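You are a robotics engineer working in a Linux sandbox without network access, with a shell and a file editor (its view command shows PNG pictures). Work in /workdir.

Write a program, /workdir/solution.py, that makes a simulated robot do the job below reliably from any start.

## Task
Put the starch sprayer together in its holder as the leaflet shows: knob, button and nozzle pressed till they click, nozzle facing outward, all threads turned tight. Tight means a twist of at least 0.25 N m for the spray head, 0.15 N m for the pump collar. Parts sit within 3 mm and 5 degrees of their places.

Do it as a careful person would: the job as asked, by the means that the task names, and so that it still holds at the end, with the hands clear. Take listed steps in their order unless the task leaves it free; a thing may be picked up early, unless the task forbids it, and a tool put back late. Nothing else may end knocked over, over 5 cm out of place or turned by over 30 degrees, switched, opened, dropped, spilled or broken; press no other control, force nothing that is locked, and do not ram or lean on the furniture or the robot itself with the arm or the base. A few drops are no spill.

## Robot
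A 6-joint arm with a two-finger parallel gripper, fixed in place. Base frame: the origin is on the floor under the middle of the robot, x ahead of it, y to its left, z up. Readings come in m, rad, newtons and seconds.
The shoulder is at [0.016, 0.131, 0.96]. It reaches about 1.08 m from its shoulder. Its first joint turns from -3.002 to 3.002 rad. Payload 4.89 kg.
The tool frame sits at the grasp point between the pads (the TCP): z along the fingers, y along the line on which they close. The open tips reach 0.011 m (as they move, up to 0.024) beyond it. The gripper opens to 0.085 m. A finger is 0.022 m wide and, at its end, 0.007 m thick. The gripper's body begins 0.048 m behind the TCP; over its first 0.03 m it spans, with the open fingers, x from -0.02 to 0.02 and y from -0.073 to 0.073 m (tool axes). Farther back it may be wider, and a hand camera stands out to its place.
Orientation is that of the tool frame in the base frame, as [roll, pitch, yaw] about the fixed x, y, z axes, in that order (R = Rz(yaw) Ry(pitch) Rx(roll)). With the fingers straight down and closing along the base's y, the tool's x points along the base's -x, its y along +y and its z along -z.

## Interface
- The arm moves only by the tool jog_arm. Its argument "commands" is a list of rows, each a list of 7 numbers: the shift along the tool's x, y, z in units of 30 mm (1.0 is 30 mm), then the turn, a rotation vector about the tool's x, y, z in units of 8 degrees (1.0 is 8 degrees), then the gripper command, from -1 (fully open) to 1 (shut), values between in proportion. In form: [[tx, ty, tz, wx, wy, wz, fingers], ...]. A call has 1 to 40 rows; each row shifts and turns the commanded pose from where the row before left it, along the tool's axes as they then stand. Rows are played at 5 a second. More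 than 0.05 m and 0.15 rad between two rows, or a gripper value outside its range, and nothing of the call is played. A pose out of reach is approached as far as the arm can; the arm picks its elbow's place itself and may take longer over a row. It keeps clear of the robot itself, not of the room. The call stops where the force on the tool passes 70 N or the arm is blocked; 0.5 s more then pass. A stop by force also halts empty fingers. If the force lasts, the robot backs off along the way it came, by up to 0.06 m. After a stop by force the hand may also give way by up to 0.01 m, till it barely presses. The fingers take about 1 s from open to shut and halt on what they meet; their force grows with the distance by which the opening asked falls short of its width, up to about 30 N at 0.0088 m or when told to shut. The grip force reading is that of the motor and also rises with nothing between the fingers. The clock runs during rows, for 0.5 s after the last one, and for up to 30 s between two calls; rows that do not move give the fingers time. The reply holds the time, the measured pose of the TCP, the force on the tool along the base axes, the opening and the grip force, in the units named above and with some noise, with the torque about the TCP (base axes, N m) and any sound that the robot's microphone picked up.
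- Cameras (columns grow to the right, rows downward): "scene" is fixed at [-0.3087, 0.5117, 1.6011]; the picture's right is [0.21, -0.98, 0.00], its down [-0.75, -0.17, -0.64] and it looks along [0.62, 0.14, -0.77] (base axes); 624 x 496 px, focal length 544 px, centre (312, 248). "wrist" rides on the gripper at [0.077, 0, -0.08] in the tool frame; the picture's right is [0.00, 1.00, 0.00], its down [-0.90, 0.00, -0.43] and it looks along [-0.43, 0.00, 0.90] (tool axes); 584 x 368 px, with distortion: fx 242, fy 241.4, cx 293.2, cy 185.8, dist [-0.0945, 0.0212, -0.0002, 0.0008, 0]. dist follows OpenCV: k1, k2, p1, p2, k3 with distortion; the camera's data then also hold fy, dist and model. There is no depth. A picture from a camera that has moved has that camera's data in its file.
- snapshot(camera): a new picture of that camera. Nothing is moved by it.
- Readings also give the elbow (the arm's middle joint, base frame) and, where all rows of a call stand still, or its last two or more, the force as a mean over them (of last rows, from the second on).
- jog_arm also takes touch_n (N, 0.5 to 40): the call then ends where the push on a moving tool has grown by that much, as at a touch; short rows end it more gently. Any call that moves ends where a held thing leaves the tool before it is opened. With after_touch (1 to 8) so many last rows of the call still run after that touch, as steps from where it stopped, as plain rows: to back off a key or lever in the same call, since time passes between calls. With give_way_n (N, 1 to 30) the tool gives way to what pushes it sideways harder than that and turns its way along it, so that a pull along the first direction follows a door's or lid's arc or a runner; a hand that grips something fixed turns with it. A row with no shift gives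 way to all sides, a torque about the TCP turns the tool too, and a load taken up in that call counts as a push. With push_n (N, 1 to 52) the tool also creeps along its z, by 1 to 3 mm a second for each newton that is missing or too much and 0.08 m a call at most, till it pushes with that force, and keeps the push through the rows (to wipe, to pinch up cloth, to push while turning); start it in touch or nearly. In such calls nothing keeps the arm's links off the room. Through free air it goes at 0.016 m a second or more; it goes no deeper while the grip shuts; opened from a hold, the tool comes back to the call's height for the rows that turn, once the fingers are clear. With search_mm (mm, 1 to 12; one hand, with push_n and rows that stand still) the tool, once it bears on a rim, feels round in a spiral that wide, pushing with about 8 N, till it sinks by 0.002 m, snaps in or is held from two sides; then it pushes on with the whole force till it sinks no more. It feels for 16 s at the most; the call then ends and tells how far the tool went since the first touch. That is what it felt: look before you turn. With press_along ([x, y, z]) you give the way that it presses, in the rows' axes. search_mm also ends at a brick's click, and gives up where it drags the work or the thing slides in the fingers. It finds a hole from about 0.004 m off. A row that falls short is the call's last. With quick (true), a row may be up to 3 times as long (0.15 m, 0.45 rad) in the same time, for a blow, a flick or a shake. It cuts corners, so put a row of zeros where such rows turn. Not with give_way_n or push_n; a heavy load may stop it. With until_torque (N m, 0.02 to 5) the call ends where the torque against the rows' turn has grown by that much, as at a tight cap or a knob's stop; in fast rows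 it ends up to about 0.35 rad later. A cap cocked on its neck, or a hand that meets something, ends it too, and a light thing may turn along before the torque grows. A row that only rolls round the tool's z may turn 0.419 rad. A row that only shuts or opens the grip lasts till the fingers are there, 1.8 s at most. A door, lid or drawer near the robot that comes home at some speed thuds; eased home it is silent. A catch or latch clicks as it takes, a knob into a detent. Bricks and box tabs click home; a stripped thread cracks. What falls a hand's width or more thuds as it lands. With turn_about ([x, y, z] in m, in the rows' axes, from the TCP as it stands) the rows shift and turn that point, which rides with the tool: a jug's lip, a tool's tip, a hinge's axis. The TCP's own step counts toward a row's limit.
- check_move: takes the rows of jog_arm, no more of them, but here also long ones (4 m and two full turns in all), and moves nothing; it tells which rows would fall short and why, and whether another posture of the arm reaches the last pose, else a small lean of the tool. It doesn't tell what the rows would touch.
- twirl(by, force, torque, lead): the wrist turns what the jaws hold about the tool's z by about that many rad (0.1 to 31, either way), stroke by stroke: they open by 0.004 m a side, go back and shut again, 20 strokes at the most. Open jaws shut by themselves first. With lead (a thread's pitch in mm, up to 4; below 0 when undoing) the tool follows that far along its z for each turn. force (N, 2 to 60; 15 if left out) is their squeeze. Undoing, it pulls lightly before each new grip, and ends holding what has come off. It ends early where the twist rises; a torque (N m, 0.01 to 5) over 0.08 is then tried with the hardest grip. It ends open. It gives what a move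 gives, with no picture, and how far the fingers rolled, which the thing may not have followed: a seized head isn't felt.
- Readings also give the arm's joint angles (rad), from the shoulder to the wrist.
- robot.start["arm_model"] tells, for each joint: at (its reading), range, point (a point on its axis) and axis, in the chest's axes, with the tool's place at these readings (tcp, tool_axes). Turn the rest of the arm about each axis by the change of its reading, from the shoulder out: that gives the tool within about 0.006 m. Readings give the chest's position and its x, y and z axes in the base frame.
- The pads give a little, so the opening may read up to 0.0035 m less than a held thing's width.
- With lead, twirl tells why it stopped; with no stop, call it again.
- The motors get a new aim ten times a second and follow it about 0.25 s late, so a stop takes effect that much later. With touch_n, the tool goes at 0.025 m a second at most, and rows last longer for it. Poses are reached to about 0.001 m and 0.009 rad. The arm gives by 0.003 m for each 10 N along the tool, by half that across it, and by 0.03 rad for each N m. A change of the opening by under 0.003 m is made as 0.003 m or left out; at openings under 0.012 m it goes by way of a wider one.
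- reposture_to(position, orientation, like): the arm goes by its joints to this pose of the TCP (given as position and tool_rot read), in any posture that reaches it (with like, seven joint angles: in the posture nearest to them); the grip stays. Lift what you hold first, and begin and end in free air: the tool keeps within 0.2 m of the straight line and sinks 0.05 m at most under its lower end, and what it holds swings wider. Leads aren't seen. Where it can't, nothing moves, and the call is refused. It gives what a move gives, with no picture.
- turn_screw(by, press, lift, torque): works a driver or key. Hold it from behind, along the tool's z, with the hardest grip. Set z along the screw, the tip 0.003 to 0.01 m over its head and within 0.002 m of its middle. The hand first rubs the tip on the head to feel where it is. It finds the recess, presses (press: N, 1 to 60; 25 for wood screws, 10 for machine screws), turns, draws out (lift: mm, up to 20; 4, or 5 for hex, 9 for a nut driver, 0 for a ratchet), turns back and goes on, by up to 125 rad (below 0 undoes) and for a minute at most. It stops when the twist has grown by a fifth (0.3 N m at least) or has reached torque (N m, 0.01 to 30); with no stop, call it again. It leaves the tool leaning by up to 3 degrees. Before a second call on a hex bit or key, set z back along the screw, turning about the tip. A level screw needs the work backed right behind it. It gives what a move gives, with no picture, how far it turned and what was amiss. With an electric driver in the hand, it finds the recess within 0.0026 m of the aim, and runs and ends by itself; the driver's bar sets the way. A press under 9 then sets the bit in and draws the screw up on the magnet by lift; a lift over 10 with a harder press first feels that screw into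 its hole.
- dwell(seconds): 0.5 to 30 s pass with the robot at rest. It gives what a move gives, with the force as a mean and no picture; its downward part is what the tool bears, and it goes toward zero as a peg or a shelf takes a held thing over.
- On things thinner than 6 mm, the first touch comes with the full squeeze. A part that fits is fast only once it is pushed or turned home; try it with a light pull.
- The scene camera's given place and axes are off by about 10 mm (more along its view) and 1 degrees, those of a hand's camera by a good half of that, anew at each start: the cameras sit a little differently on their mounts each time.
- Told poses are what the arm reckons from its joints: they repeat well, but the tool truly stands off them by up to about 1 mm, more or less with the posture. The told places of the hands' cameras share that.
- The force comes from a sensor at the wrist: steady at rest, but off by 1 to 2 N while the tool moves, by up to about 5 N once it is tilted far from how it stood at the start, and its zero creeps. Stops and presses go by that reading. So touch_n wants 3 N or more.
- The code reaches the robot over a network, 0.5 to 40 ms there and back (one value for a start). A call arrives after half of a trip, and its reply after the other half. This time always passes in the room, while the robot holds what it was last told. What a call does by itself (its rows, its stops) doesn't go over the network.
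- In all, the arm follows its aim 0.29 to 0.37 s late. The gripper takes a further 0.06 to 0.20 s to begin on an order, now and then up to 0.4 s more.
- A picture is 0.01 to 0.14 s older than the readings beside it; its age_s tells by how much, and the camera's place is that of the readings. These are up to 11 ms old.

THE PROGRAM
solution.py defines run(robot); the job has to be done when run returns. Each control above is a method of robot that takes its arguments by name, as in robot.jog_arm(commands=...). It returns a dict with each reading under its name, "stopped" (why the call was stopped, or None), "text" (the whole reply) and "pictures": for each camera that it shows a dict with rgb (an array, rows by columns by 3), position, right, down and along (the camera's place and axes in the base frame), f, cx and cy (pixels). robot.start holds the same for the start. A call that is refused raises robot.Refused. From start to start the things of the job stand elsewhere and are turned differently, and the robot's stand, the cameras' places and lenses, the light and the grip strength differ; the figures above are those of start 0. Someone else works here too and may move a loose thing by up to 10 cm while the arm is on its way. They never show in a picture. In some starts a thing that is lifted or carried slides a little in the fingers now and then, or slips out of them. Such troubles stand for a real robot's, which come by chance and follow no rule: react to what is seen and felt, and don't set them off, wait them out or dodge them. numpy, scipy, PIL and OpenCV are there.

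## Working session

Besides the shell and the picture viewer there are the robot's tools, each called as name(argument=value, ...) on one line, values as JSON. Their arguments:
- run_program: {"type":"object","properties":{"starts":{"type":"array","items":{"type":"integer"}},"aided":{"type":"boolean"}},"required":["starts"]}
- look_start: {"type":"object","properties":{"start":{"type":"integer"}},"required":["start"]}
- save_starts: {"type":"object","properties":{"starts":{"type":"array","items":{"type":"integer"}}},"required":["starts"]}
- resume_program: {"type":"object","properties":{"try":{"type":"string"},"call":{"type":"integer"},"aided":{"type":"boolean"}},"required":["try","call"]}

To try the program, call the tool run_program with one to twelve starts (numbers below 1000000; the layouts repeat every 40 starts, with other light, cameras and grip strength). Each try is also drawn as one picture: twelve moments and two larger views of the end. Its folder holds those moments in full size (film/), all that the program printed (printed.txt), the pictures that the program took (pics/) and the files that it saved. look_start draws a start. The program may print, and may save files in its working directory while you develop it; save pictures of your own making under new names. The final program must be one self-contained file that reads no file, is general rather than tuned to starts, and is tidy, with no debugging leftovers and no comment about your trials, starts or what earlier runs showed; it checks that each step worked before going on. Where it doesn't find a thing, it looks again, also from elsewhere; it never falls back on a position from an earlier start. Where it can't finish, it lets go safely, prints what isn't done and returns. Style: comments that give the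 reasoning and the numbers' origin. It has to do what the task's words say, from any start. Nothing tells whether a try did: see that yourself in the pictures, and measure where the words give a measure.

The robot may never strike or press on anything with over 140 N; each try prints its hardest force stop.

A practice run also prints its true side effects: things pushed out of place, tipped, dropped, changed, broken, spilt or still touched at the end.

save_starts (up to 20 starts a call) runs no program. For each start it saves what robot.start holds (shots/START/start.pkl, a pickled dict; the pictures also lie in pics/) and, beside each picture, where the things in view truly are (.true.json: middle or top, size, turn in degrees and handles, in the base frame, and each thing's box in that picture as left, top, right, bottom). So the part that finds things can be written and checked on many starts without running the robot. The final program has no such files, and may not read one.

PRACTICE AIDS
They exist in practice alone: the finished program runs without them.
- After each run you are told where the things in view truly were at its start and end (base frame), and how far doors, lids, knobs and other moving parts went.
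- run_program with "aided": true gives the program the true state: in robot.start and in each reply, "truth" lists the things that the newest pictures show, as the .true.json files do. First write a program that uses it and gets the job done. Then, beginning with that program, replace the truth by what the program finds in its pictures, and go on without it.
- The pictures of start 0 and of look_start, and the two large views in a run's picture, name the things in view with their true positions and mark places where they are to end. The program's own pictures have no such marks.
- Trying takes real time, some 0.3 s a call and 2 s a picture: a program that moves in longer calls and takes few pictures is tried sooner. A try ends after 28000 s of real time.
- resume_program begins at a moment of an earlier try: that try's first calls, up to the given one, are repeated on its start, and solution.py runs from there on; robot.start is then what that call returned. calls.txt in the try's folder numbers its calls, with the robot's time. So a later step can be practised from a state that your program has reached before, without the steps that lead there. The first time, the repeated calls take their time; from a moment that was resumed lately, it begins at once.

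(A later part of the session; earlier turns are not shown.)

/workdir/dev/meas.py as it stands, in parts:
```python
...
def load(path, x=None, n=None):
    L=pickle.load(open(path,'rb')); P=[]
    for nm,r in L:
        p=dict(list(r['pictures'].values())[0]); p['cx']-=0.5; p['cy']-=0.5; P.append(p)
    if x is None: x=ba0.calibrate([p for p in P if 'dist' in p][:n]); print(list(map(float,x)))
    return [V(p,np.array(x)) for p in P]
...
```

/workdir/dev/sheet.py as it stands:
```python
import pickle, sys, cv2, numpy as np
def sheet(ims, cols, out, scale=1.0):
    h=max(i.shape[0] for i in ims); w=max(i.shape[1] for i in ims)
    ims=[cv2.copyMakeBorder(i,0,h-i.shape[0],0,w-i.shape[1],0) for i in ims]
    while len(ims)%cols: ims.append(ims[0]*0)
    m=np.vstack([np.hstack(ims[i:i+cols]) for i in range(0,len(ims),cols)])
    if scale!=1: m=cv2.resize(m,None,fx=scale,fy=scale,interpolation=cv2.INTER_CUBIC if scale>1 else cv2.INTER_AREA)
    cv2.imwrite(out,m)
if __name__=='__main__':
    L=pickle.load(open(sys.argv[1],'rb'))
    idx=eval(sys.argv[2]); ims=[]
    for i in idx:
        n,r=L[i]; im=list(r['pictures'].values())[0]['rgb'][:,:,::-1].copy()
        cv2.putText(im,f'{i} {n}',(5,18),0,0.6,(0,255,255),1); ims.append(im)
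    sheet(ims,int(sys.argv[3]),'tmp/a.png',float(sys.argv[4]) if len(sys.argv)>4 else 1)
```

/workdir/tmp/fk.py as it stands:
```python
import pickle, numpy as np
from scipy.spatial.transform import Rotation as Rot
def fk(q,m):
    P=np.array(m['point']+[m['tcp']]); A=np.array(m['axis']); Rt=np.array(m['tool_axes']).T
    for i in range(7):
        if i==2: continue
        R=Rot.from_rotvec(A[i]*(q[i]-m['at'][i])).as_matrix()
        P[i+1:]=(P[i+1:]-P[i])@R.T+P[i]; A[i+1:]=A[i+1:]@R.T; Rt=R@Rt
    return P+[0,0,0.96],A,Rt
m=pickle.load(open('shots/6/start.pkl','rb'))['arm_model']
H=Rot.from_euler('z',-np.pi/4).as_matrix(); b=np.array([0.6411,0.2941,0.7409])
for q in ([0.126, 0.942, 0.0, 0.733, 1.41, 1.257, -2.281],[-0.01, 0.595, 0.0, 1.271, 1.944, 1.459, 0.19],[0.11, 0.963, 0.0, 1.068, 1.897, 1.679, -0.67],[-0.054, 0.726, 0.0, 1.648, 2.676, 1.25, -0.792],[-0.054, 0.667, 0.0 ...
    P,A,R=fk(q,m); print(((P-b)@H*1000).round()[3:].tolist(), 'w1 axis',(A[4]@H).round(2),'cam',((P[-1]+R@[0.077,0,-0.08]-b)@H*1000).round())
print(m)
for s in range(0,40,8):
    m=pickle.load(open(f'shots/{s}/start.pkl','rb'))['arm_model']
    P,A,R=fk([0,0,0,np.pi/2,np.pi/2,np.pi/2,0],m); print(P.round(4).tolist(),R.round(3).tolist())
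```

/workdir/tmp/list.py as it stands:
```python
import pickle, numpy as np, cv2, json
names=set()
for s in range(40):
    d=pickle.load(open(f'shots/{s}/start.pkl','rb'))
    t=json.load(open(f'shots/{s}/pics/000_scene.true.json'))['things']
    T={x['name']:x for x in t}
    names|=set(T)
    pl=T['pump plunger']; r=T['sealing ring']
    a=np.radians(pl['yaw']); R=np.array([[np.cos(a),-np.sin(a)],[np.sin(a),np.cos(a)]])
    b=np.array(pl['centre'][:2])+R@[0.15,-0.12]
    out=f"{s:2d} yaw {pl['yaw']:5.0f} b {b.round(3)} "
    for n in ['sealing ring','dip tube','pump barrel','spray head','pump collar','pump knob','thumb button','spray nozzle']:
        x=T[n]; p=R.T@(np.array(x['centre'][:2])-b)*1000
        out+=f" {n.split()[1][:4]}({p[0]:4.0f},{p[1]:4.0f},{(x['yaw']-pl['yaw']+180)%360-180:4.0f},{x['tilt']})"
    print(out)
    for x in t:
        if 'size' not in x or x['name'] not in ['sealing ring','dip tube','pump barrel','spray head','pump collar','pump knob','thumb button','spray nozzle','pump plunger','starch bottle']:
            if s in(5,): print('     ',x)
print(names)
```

View /workdir/start0/pics/000_scene.png

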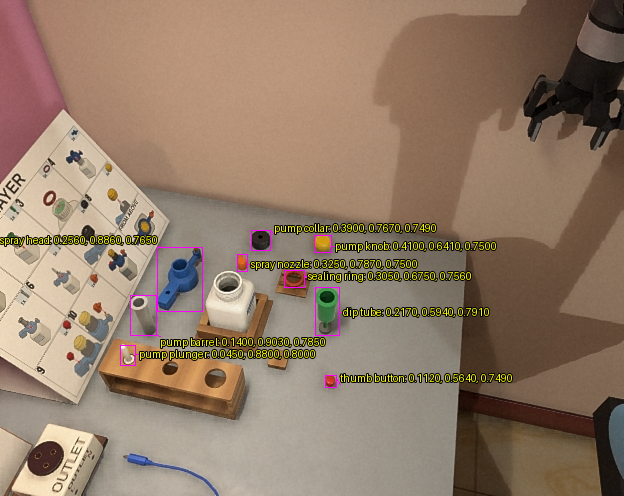

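View /workdir/tmp/m0.png

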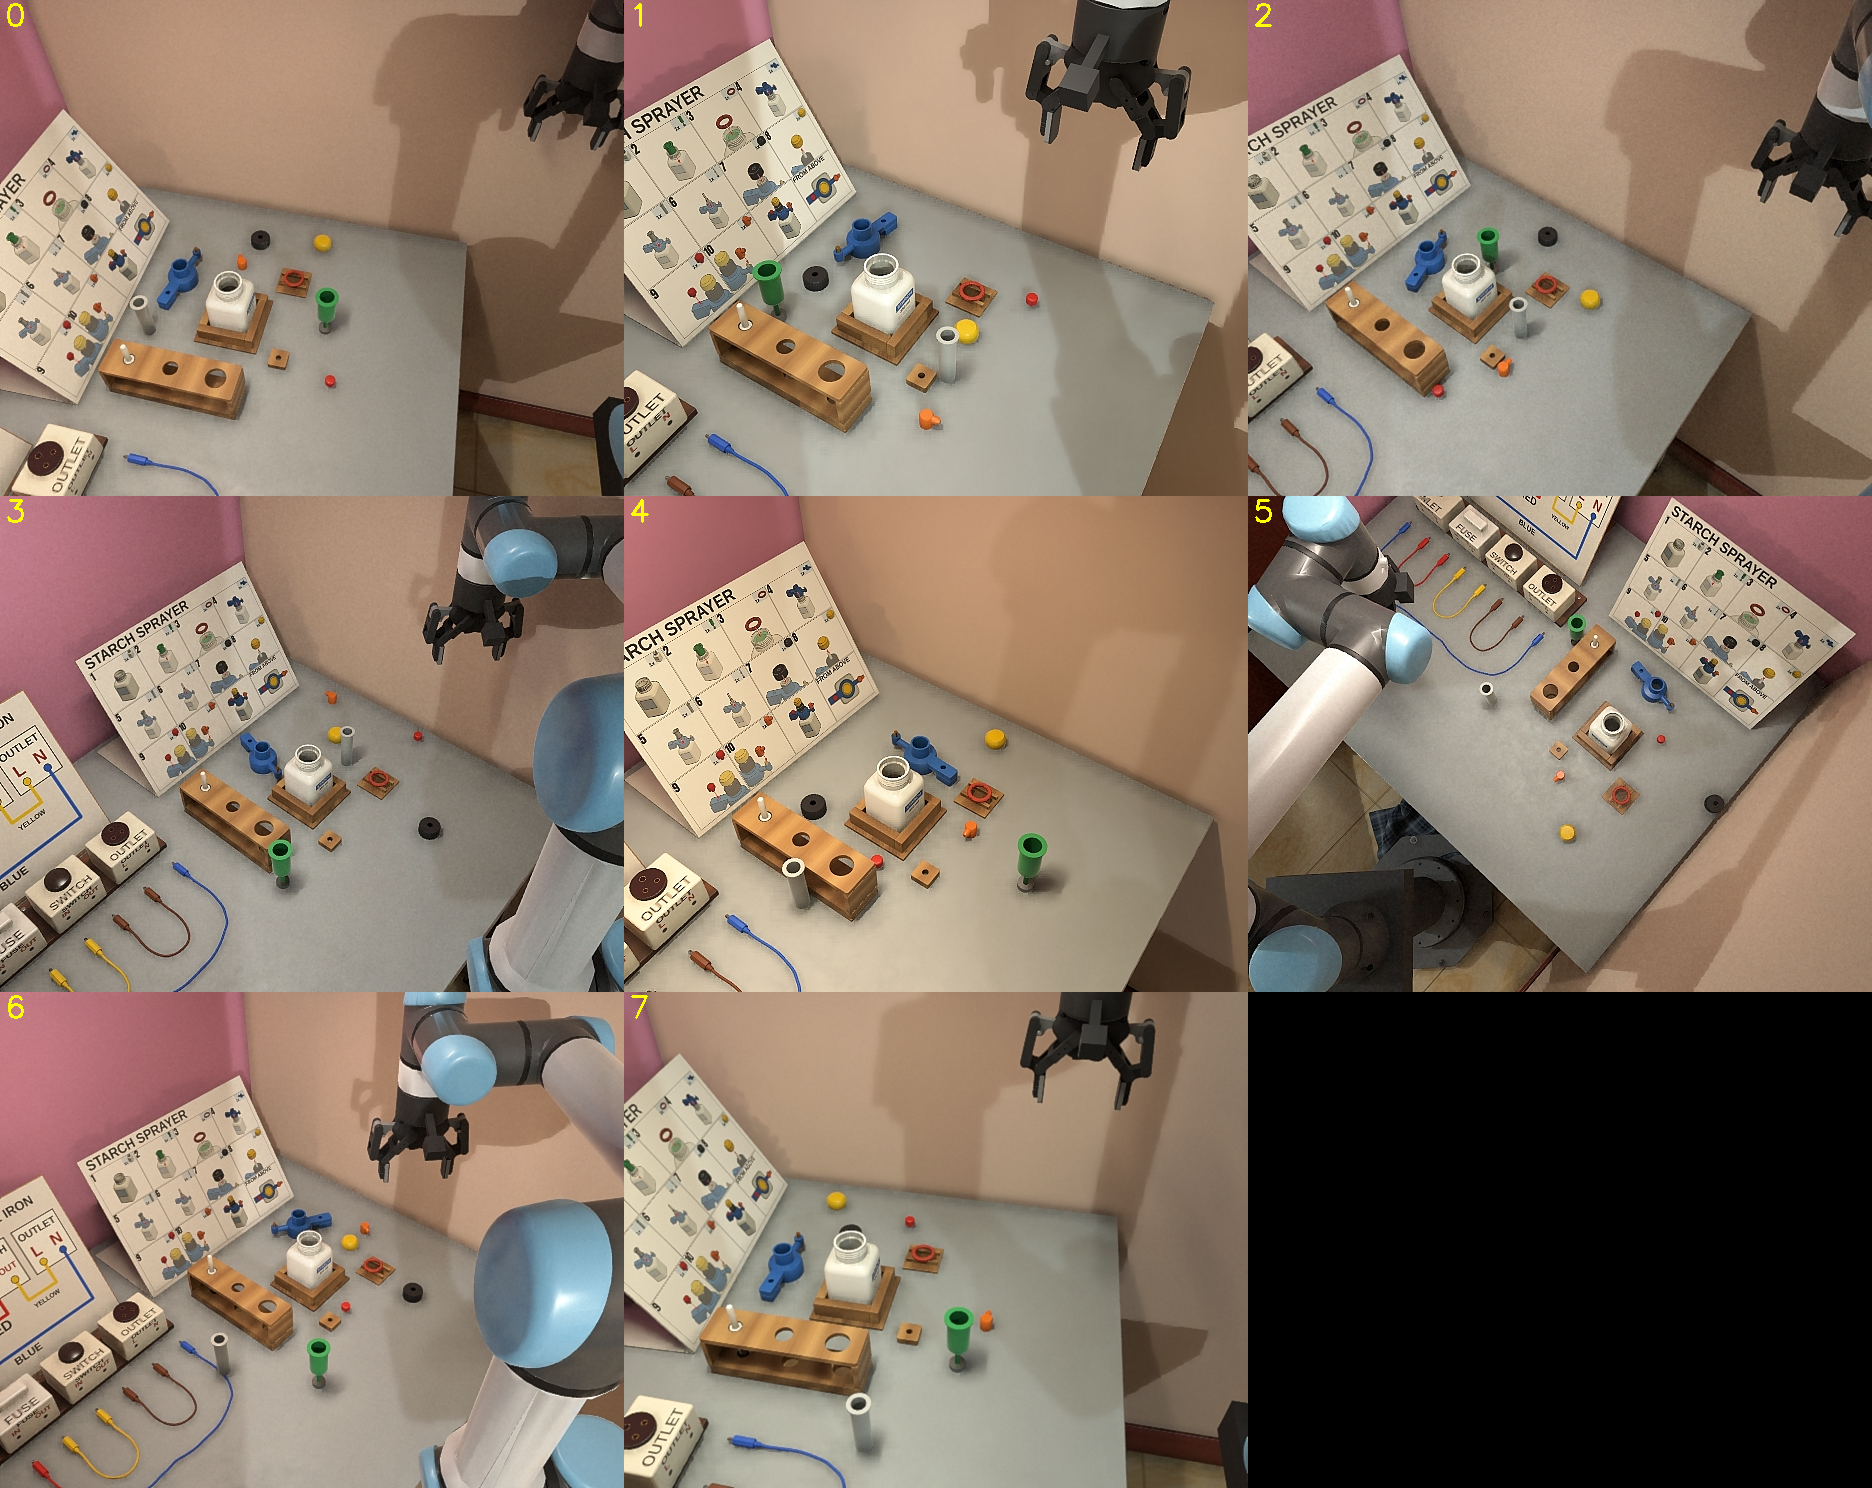

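```bash
cd /workdir; python tmp/list.py | cut -c1-260; python tmp/fk.py | tail -7 | cut -c1-900
```

```text
 0 yaw     0 b [0.195 0.76 ]  ring( 110, -85,   0,0) tube(  22,-166,-116,0) barr( -55, 143, 106,0) head(  61, 126, -10,0) coll( 195,   7,  13,0) knob( 215,-119, -19,0) butt( -83,-196, -69,0) nozz( 130,  27,  32,0)
 1 yaw     0 b [0.295 0.71 ]  ring( 110, -85,   0,0) tube( -75, 143,  45,0) barr( -38,-127, -96,0) head( 125, 125, 171,0) coll(  13, 142,-180,0) knob(  40,-114, -44,0) butt( 145,-170,-156,0) nozz(-113,-146, -82,0)
 2 yaw     0 b [0.245 0.71 ]  ring( 110, -81,   2,0) tube(  82,  27,  86,0) barr(   6,-106, -55,0) head(  18, 133,  18,0) coll( 211,  -6,  -3,0) knob( 135,-163, -62,0) butt(-161, -75, -50,0) nozz( -63,-131,   3,0)
 3 yaw   -45 b [0.569 0.364]  ring( 110, -84,   0,0) tube(-180, -91, -66,0) barr( 114,  -2, 101,0) head(   7, 131,-105,0) coll(  76,-225, -21,0) knob( 155,  56,-117,0) butt( 258, -77, 141,0) nozz( 239, 140,  85,0)
 4 yaw     0 b [0.395 0.66 ]  ring( 110, -85,   0,0) tube(  11,-228,-123,0) barr(-197,  17,-145,0) head( 118,  33,  85,0) coll( -62, 117, 100,0) knob( 231, -41,-131,0) butt( -87, -31, -55,0) nozz(  40,-112,-179,0)
 5 yaw   -45 b [0.604 0.399]  ring( 110, -84,   0,0) tube(-204, 122,  -5,0) barr(-252,-115, -53,0) head(   4, 151, -11,0) coll( 274,  37,-141,0) knob(  76,-222,   5,0) butt(  95,  71,  66,0) nozz( -18,-144, -96,0)
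      {'name': 'brown lead', 'centre': [0.335, 0.66, 0.743], 'corners': [[0.395, 0.672, 0.746], [0.347, 0.721, 0.746], [0.296, 0.654, 0.742], [0.323, 0.621, 0.742]], 'top_z': 0.746, 'box': [222, 115, 264, 156]}
      {'name': 'yellow lead', 'centre': [0.246, 0.749, 0.743], 'corners': [[0.307, 0.761, 0.746], [0.259, 0.809, 0.746], [0.208, 0.742, 0.742], [0.245, 0.712, 0.742]], 'top_z': 0.746, 'box': [185, 84, 226, 122]}
      {'name': 'brown plug', 'centre': [0.362, 0.735, 0.746], 'size': [0.012, 0.012, 0.046], 'yaw': -45.0, 'tilt': 90, 'foot_top_z': [0.74, 0.752], 'box': [242, 102, 256, 116]}
      {'name': 'brown plug', 'centre': [0.41, 0.687, 0.746], 'size': [0.012, 0.012, 0.046], 'yaw': -45.0, 'tilt': 90, 'foot_top_z': [0.74, 0.752], 'box': [263, 119, 276, 133]}
      {'name': 'yellow plug', 'centre': [0.322, 0.775, 0.746], 'size': [0.012, 0.012, 0.046], 'yaw': -45.0, 'tilt': 90, 'foot_top_z': [0.74, 0.752], 'box': [225, 88, 239, 102]}
      {'name': 'blue plug', 'centre': [0.457, 0.64, 0.746], 'size': [0.012, 0.012, 0.046], 'yaw': -45.0, 'tilt': 90, 'foot_top_z': [0.74, 0.752], 'box': [283, 136, 297, 151]}
      {'name': 'yellow plug', 'centre': [0.273, 0.824, 0.746], 'size': [0.012, 0.012, 0.046], 'yaw': -45.0, 'tilt': 90, 'foot_top_z': [0.74, 0.752], 'box': [205, 71, 219, 84]}
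 6 yaw   -45 b [0.64  0.293]  ring( 107, -79,   1,0) tube(-181,-171, -57,0) barr(-268, -22,  38,0) head( 110, 117, 149,0) coll( 100,-181,  45,0) knob( 136,   3,  76,0) butt( -16,-103, -19,0) nozz( 192,   3,-121,0)
 7 yaw     0 b [0.295 0.66 ]  ring( 110, -85,   0,0) tube(-101,-179, -64,0) barr(-247, -84,-177,0) head(  33, 132,  -4,0) coll( 139,  52, 100,0) knob( 227, 106,  35,0) butt( 193, -43, 127,0) nozz( -15,-210,  -4,0)
 8 yaw     0 b [0.195 0.71 ]  ring( 110, -85,   0,0) tube( 197,  91, 129,0) barr(-198,  76,  82,0) head( -30, 134,-161,0) coll( 122, 111,  90,0) knob( -56,-220,-106,0) butt( -94, -25,  52,0) nozz(  28,-108,  13,0)
 9 yaw     0 b [0.245 0.71 ]  ring( 110, -85,   0,0) tube(-196, 147,-177,0) barr(  28, 126, -53,0) head( 145,  57,  -7,0) coll( -58, 106,  -1,0) knob(  64,-190,  72,0) butt( -50, 176, -37,0) nozz(-101,-106, 128,0)
10 yaw     0 b [0.295 0.71 ]  ring( 110, -85,   0,0) tube(  87,-163,-137,0) barr(  80,  99,  53,0) head( 190, 136, -51,0) coll( 204, -99,  44,0) knob(-167,-123, 140,0) butt(-276, -22, 132,0) nozz( 254,  26,-153,0)
11 yaw     0 b [0.245 0.76 ]  ring( 110, -85,   0,0) tube( -91,-222,  38,0) barr(-221, 145,  84,0) head( 198,  17,-150,0) coll(  30,-140, -97,0) knob( 132,-232,-145,0) butt(-109,-101, -99,0) nozz( -90,-152,-140,0)
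12 yaw     0 b [0.245 0.76 ]  ring( 110, -85,   0,0) tube( -94,-216,-145,0) barr(-202, 134,  45,0) head( 127,  55,  66,0) coll( 229, 151, 179,0) knob(  89,-207,-150,0) butt( 221,  51,  68,0) nozz( -63, 154,  21,0)
13 yaw   -45 b [0.675 0.329]  ring( 113, -75,  -1,0) tube(-232, -96, -82,0) barr(-197,  63,  48,0) head( -24,  87,-180,0) coll( 148, 113,  29,0) knob(  50,-200, 165,0) butt( 162, -25, -81,0) nozz( -23,-127,-160,0)
14 yaw   -45 b [0.604 0.399]  ring( 110, -84,   0,0) tube( -67,-170, -93,0) barr(  23,-130,  81,0) head(  -0, 131, 123,0) coll( -84, -28, 174,0) knob( 202,  45,  79,0) butt(-244, -48,-176,0) nozz(-190,-111,-154,0)
15 yaw     0 b [0.145 0.66 ]  ring( 110, -85,   0,0) tube( -52,-128, 170,0) barr(-152,-170, -76,0) head( 135,  72, -41,0) coll( 121,-193, -42,0) knob( 178, -30,  -8,0) butt( -93, -56,  -8,0) nozz( -35, 124, -18,0)
16 yaw   -45 b [0.71  0.364]  ring( 110, -85,   0,0) tube(  25,-137, -42,0) barr(-219, 134,  90,0) head( 123,  42, -80,0) coll( 271, 171, -65,0) knob( -22, 141,  39,0) butt( 199,-142,   1,0) nozz(-101, -53,  84,0)
17 yaw     0 b [0.195 0.71 ]  ring( 110, -85,   0,0) tube( -26,-172,-112,0) barr(  40, 104,-152,0) head( 135,  88,  83,0) coll( 213, -40, 145,0) knob(-137,-118,  52,0) butt(  48,-170,-134,0) nozz(  33,-112,  40,0)
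18 yaw   -45 b [0.71  0.223]  ring( 111, -80,   2,0) tube( -79, 145, 114,0) barr(-231, 148,  47,0) head(  91, 126,  14,0) coll( 211,  63,  44,0) knob( -30,-134,-130,0) butt(-143,-122,-147,0) nozz( -72,  82,-109,0)
19 yaw     0 b [0.295 0.71 ]  ring( 110, -85,   0,0) tube( -91, -49,-136,0) barr(-193, 134,-131,0) head( 148,  96,   7,0) coll( 170,  -2,  89,0) knob(  34,-142, 178,0) butt(  97,  -1,   5,0) nozz( -79, 108,  76,0)
20 yaw     0 b [0.295 0.66 ]  ring( 110, -85,   0,0) tube(  66,-174,-178,0) barr(-148,-157,-175,0) head( 141,  83,-179,0) coll( -97, 138, 121,0) knob(  26, 130,-169,0) butt( 206, -46, 155,0) nozz( -14,-236, 112,0)
21 yaw     0 b [0.145 0.76 ]  ring( 110, -88,  -1,0) tube( -80, 164, 113,0) barr( 101,  25, 144,0) head( 221,-110,-138,0) coll(  30,-140,  25,0) knob( 126,  84,-166,0) butt(  80, 177,-103,0) nozz( 211,   7,   0,0)
22 yaw   -45 b [0.604 0.4  ]  ring( 110, -85,   0,0) tube( -89, -27,-157,0) barr(-216,  25,  15,0) head( 193,  78, 143,0) coll(  11,-118,  -5,0) knob(  49, 124,-147,0) butt(  88, -12, -88,0) nozz(  -6,  97,   6,0)
23 yaw   -45 b [0.71  0.294]  ring( 110, -79,   2,0) tube(-103, -16,-111,0) barr(-237,  37,  85,0) head(  91, 132, -54,0) coll( -40,  99,  88,0) knob( 124,-190, -99,0) butt( 175,  34,  -4,0) nozz( 189, 113,  93,0)
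24 yaw     0 b [0.195 0.66 ]  ring( 110, -85,   0,0) tube(-133,-167,-153,0) barr( 193,  91,-111,0) head( 227,-130,  95,0) coll( 129, 157, 162,0) knob( -19, 136,-142,0) butt( 135, -12,-155,0) nozz(  53,  92, -66,0)
25 yaw   -45 b [0.64  0.293]  ring( 110, -84,   0,0) tube(-214,  49,  33,0) barr( -76,-156,-166,0) head(  71, 133,-166,0) coll( 219, 136, 152,0) knob(  30,-181, -27,0) butt(-231, 176,  30,0) nozz( -69, 169, 149,0)
26 yaw     0 b [0.245 0.76 ]  ring( 110, -85,   0,0) tube(  33,-155, -46,0) barr(-175,-139,-178,0) head( 108, 126, -20,0) coll( 153,   8,-125,0) knob(  99,-206, -84,0) butt( -30,  90,-148,0) nozz( 231,  48,  73,0)
27 yaw     0 b [0.195 0.71 ]  ring( 110, -85,   0,0) tube( 236, -70, 138,0) barr(-101, 129,-145,0) head(  15, 142,-178,0) coll(  -9,-126, -79,0) knob( 146,  88, -27,0) butt(   9,-188, 130,0) nozz( -53,-218, -21,0)
28 yaw     0 b [0.195 0.66 ]  ring( 110, -85,   0,0) tube(  27,-202,-118,0) barr( 147,-168, -65,0) head(  -7, 120, -23,0) coll( 218,  47, -96,0) knob( 146, -17, 150,0) butt(-170, 200,-100,0) nozz( -29,-137, -73,0)
29 yaw     0 b [0.295 0.66 ]  ring( 110, -85,   0,0) tube( 130,   0,  23,0) barr( -56,-132,  13,0) head(  61, 118, 164,0) coll( 244,-165,-127,0) knob( -70, 134, -95,0) butt(  -4,-188,  24,0) nozz( -60,  85,-178,0)
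30 yaw     0 b [0.195 0.71 ]  ring( 108, -76,   2,0) tube( -94, 102,-165,0) barr(-119,-189, 145,0) head(  24, 119,-170,0) coll( 140,  40, 154,0) knob( 207,  76, 155,0) butt(-211,-118,  90,0) nozz(  41,-131, -91,0)
31 yaw   -45 b [0.675 0.399]  ring( 110, -84,   0,0) tube(-253, -79,-120,0) barr(-114,-106, -50,0) head( 204,  87,-151,0) coll(  20,-159, -95,0) knob(  -4, 167,  91,0) butt( -16,  94,-105,0) nozz( 255,  -8,  28,0)
32 yaw     0 b [0.295 0.66 ]  ring( 110, -85,   0,0) tube( -29,-155, 171,0) barr(-208, 178, -48,0) head(  18, 137, 154,0) coll(  85,-242, -32,0) knob( 213, 132,-180,0) butt( 223,   5, -71,0) nozz(-232,  -2,-116,0)
33 yaw   -45 b [0.781 0.293]  ring( 110, -84,   0,0) tube(-151, 184,-117,0) barr(  25,-164, -94,0) head( 202, -20, -84,0) coll( 162, 128,-131,0) knob(  23, 110, -52,0) butt(  23,-115,  11,0) nozz( 120,  27,  94,0)
34 yaw     0 b [0.245 0.71 ]  ring( 110, -85,   0,0) tube( -22,-204,-137,0) barr(  24, -97, -78,0) head( -24, 138,  -3,0) coll(  95,  69,  51,0) knob( 209,  90,-165,0) butt( -78,-162, -86,0) nozz( 248,-116,  98,0)
35 yaw   -45 b [0.64  0.294]  ring( 110, -85,   0,0) tube(-141, -79, 129,0) barr(  10, -78,  33,0) head( 119,  80,-115,0) coll( 239, 121,  45,0) knob( 119,-210, -97,0) butt( 209, -58,   2,0) nozz( -70, 148,  93,0)
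36 yaw     0 b [0.245 0.61 ]  ring( 110, -85,   0,0) tube(  71,  42, -95,0) barr(  45,-171,  26,0) head(  30, 133, 168,0) coll( 136,  30, 179,0) knob( 202,  -9,-133,0) butt( 107, -30, -27,0) nozz(   2,-120,  37,0)
37 yaw     0 b [0.245 0.61 ]  ring( 110, -85,   0,0) tube( -22, -81, -17,0) barr(  73, -17, -10,0) head( 223,  29,  74,0) coll(  58,-248,  60,0) knob(  82, 145,-136,0) butt( 128,-169,  32,0) nozz( -34,-166, 167,0)
38 yaw     0 b [0.345 0.71 ]  ring( 112, -89,  -1,0) tube(-237, -50,-111,0) barr( -77, -45, 120,0) head( 110, 131,  17,0) coll(  -8,-143, -16,0) knob( 238,  47,  31,0) butt(  -9,  68,  -6,0) nozz( 194,-237, 162,0)
39 yaw     0 b [0.295 0.71 ]  ring( 109, -86,  -1,0) tube(  13,-196,  94,0) barr(-192,  74, -86,0) head( 186,  33,  54,0) coll(  12, 112, -98,0) knob(  23,-114, -29,0) butt(-154,-110,-160,0) nozz( 182, 149,-152,0)
{'yellow lead', 'thumb button', 'spray nozzle', 'pump barrel', 'starch bottle', 'pump collar', 'blue plug', 'yellow plug', 'pump knob', 'brown lead', 'spray head', 'sealing ring', 'brown plug', 'dip tube', 'pump plunger'}
[[-12.0, -438.0, 553.0], [207.0, -242.0, 293.0], [122.0, -147.0, 293.0], [178.0, -81.0, 182.0], [153.0, -80.0, 42.0]] w1 axis [ 0.67 -0.74  0.  ] cam [ 91. -81. 134.]
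{'at': [0.01414, -0.11938, 0.0, 1.75563, 1.63677, 1.57027, 0.01257], 'range': [[-2.96706, 2.96706], [-1.65806, 1.95477], [0.0, 0.0], [0.03491, 2.86234], [-1.15192, 4.76475], [-2.96706, 2.96706], [-3.05433, 3.05433]], 'point': [[0.06, 0.0, 0.0], [0.0581, 0.138, 0.0], [0.0581, 0.138, 0.0], [0.0093, 0.0063, 0.422], [0.4004, 0.0118, 0.3963], [0.3987, 0.1388, 0.3963], [0.4987, 0.1402, 0.2964]], 'axis': [[0.0, 0.0, 1.0], [-0.0141, 0.9999, 0.0], [0.0, 0.0, 0.0], [-0.0141, 0.9999, 0.0], [0.0141, -0.9999, 0.0], [-0.9999, -0.0141, -0.0005], [0.0005, 0.0005, -1.0]], 'slides': [False, False, False, False, False, False, False], 'tcp': [0.4988, 0.1403, 0.1543], 'tool_axes': [[-1.0, -0.0015, -0.0005], [-0.0015, 1.0, 0.0005], [0.0005, 0.0005, -1.0]]}
[[0.06, 0.0, 0.96], [0.06, 0.138, 0.96], [0.06, 0.138, 0.96], [0.0599, 0.007, 1.385], [0.4519, 0.007, 1.385], [0.452, 0.134, 1.385], [0.5519, 0.134, 1.285], [0.5519, 0.134, 1.1429]] [[-1.0, 0.0, -0.0], [0.0, 1.0, -0.0], [0.0, -0.0, -1.0]]
[[0.06, 0.0, 0.96], [0.06, 0.138, 0.96], [0.06, 0.138, 0.96], [0.06, 0.007, 1.385], [0.452, 0.007, 1.3851], [0.4519, 0.134, 1.3851], [0.552, 0.134, 1.285], [0.552, 0.134, 1.143]] [[-1.0, -0.0, 0.0], [-0.0, 1.0, -0.0], [-0.0, -0.0, -1.0]]
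[[0.06, 0.0, 0.96], [0.06, 0.138, 0.96], [0.06, 0.138, 0.96], [0.06, 0.007, 1.385], [0.4521, 0.007, 1.385], [0.452, 0.134, 1.385], [0.552, 0.134, 1.285], [0.5521, 0.134, 1.1429]] [[-1.0, 0.0, -0.0], [0.0, 1.0, 0.0], [0.0, 0.0, -1.0]]
[[0.06, 0.0, 0.96], [0.06, 0.138, 0.96], [0.06, 0.138, 0.96], [0.06, 0.007, 1.385], [0.452, 0.007, 1.385], [0.452, 0.134, 1.385], [0.552, 0.134, 1.285], [0.552, 0.134, 1.143]] [[-1.0, -0.0, 0.0], [-0.0, 1.0, -0.0], [-0.0, -0.0, -1.0]]
[[0.06, 0.0, 0.96], [0.06, 0.138, 0.96], [0.06, 0.138, 0.96], [0.06, 0.007, 1.385], [0.452, 0.007, 1.385], [0.452, 0.1341, 1.385], [0.552, 0.134, 1.2851], [0.552, 0.134, 1.143]] [[-1.0, -0.0, -0.0], [-0.0, 1.0, 0.0], [0.0, 0.0, -1.0]]
```

```bash
cd /workdir; python - <<'E'
import pickle
for p in ['runs/005_start6/log.pkl','runs/006_start1/log.pkl','runs/014_start81/log.pkl']:
    L=pickle.load(open(p,'rb')); print(p,[(i,n) for i,(n,r) in enumerate(L) if 'wrist' in r['pictures']])
E
python dev/sheet.py runs/005_start6/log.pkl "range(9)" 3; cp tmp/a.png tmp/b.png; cat dev/e11.py
```

```text
runs/005_start6/log.pkl [(0, 'cal'), (1, 'cal'), (2, 'cal'), (3, 'cal'), (4, 'cal'), (5, 'cal'), (6, 'cal'), (7, 'cal'), (8, 'neck'), (9, 'neck'), (10, 'dip tube'), (11, 'dip tube'), (12, 'pump barrel'), (13, 'pump barrel'), (14, 'sealing ring'), (15, 'sealing ring'), (16, 'sealing ring'), (17, 'sealing ring'), (18, 'spray head'), (19, 'spray head'), (20, 'spray head'), (21, 'spray head'), (22, 'pump collar'), (23, 'pump collar'), (24, 'pump knob'), (25, 'pump knob'), (26, 'thumb button'), (27, 'thumb button'), (28, 'spray nozzle'), (29, 'spray nozzle'), (30, 'spray nozzle'), (31, 'spray nozzle'), (32, 'pump plunger')]
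runs/006_start1/log.pkl [(0, 'cal'), (1, 'cal'), (2, 'cal'), (3, 'cal'), (4, 'cal'), (5, 'cal'), (6, 'cal'), (7, 'pre'), (8, 'at'), (9, 'held'), (10, 'lifted'), (12, 'over'), (13, 'in'), (14, 'in'), (17, 'done'), (18, 'pre'), (19, 'at'), (20, 'held'), (21, 'held'), (22, 'held'), (23, 'held'), (24, 'lifted'), (26, 'over'), (27, 'over'), (28, 'in'), (31, 'done')]
runs/014_start81/log.pkl [(0, 'held'), (2, 'held'), (4, 'held'), (7, 'head'), (8, 'held'), (9, 'over'), (11, 'barrel'), (12, 'held'), (13, 'over'), (15, 'plunger'), (16, 'held'), (17, 'over'), (20, 'collar'), (21, 'held'), (22, 'over'), (26, 'knob'), (27, 'held'), (28, 'over'), (30, 'in'), (33, 'button'), (34, 'held'), (35, 'over'), (37, 'in'), (40, 'nozzle'), (41, 'end')]
def run(robot):
    a = A(robot); b, H, yaw = frame(robot.start); Y = yaw - np.pi/2; R0 = down(Y)
    def now(n):
        t = truth(a.last).get(n); return (t['centre'], t['yaw'], t['tilt']) if t else None
    a.go(b + H @ [0.1, -0.1, 0.25], R0)
    for mode, close in [('out', 0.030), ('wall', 0.0), ('out', 0.026), ('wall', 0.0), ('wall', 0.004)]:
        c = np.array(now('sealing ring')[0])
        if abs(c[2] - 0.756) > 0.002: print('ring off', c); break
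        if mode == 'wall': c = c + H @ [0.0143, 0, 0]; w = 0.011; a.grip(0.019)
        else: w = 0.03; a.grip(0.055)
        z = 0.74 + 0.0148 + tipz(w)
        a.go([c[0], c[1], z + 0.03], R0); a.go([c[0], c[1], z], R0, step=0.005, pad=2); r = a.grip(close); o = (r['opening'], r['grip_force'], r['mean force'])
        if mode == 'wall' and close == 0.004 or mode == 'out': a.snap(mode)
        r = a.go([c[0], c[1], 0.92], R0, step=0.02); h = now('sealing ring')
        r = a.go([c[0] - 0.1, c[1], 0.92], R0, step=0.02); r = a.go([c[0], c[1], 0.92], R0, step=0.02)
        print(mode, close, o, c.round(3), h, now('sealing ring'), r['opening'], r.get('heard'))
        a.go([c[0], c[1], z + 0.001], R0, step=0.02); a.grip(0.019 if mode == 'wall' else 0.055); a.go(a.p + [0, 0, 0.03])
    a.go(a.p + [0, 0, 0.18])
    for k in range(6):
        c = np.array(now('pump plunger')[0])
        if now('pump plunger')[2] > 4 or abs(c[2] - 0.8) > 0.003: print('plunger off', now('pump plunger')); break
        z = 0.74 + 0.099 + tipz(0.009); a.grip(0.025)
        a.go([c[0], c[1], 0.95], R0); a.go([c[0], c[1], z], R0, step=0.02, pad=2); r = a.grip(0); o = (r['opening'], r['grip_force']); p0 = a.p.copy(); out = []
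        for q in ([c[0], c[1], 1.0], [c[0] + 0.1, c[1] - 0.15, 1.0], [c[0], c[1], 1.0]):
            r = a.go(q, R0, step=0.02); n = now('pump plunger'); out.append((np.round((np.array(n[0]) - c - (a.p - p0)) * 1000).tolist(), n[2], r.get('heard')))
        print('plunger', o, out)
        if r['opening'] < 0.005: continue
        a.go([c[0], c[1], z + 0.001], R0, step=0.02, touch_n=5); a.grip(0.025); a.go(a.p + [0, 0, 0.03])
```

View /workdir/tmp/b.png

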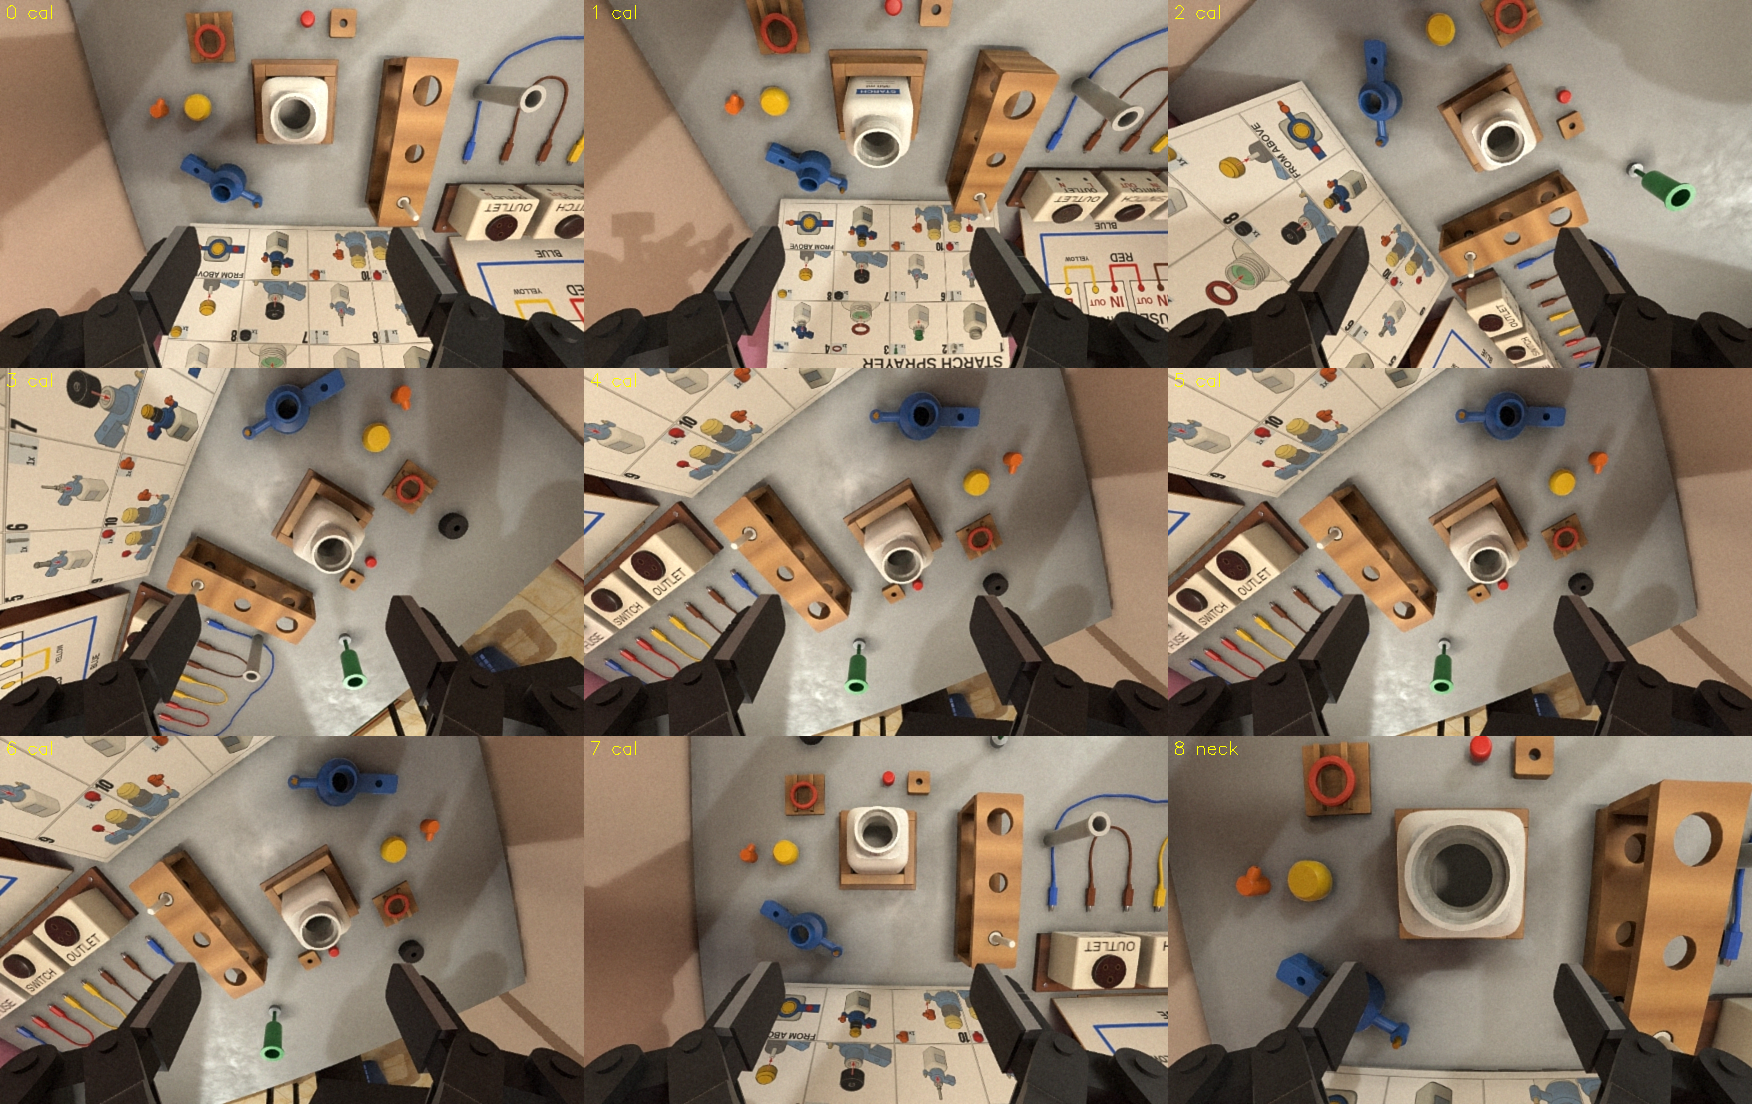

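```bash
cd /workdir; python dev/sheet.py runs/014_start81/log.pkl "[0,2,4,7,9,11,13,15,17,22,28,35]" 3
```

```text
(no output)
```

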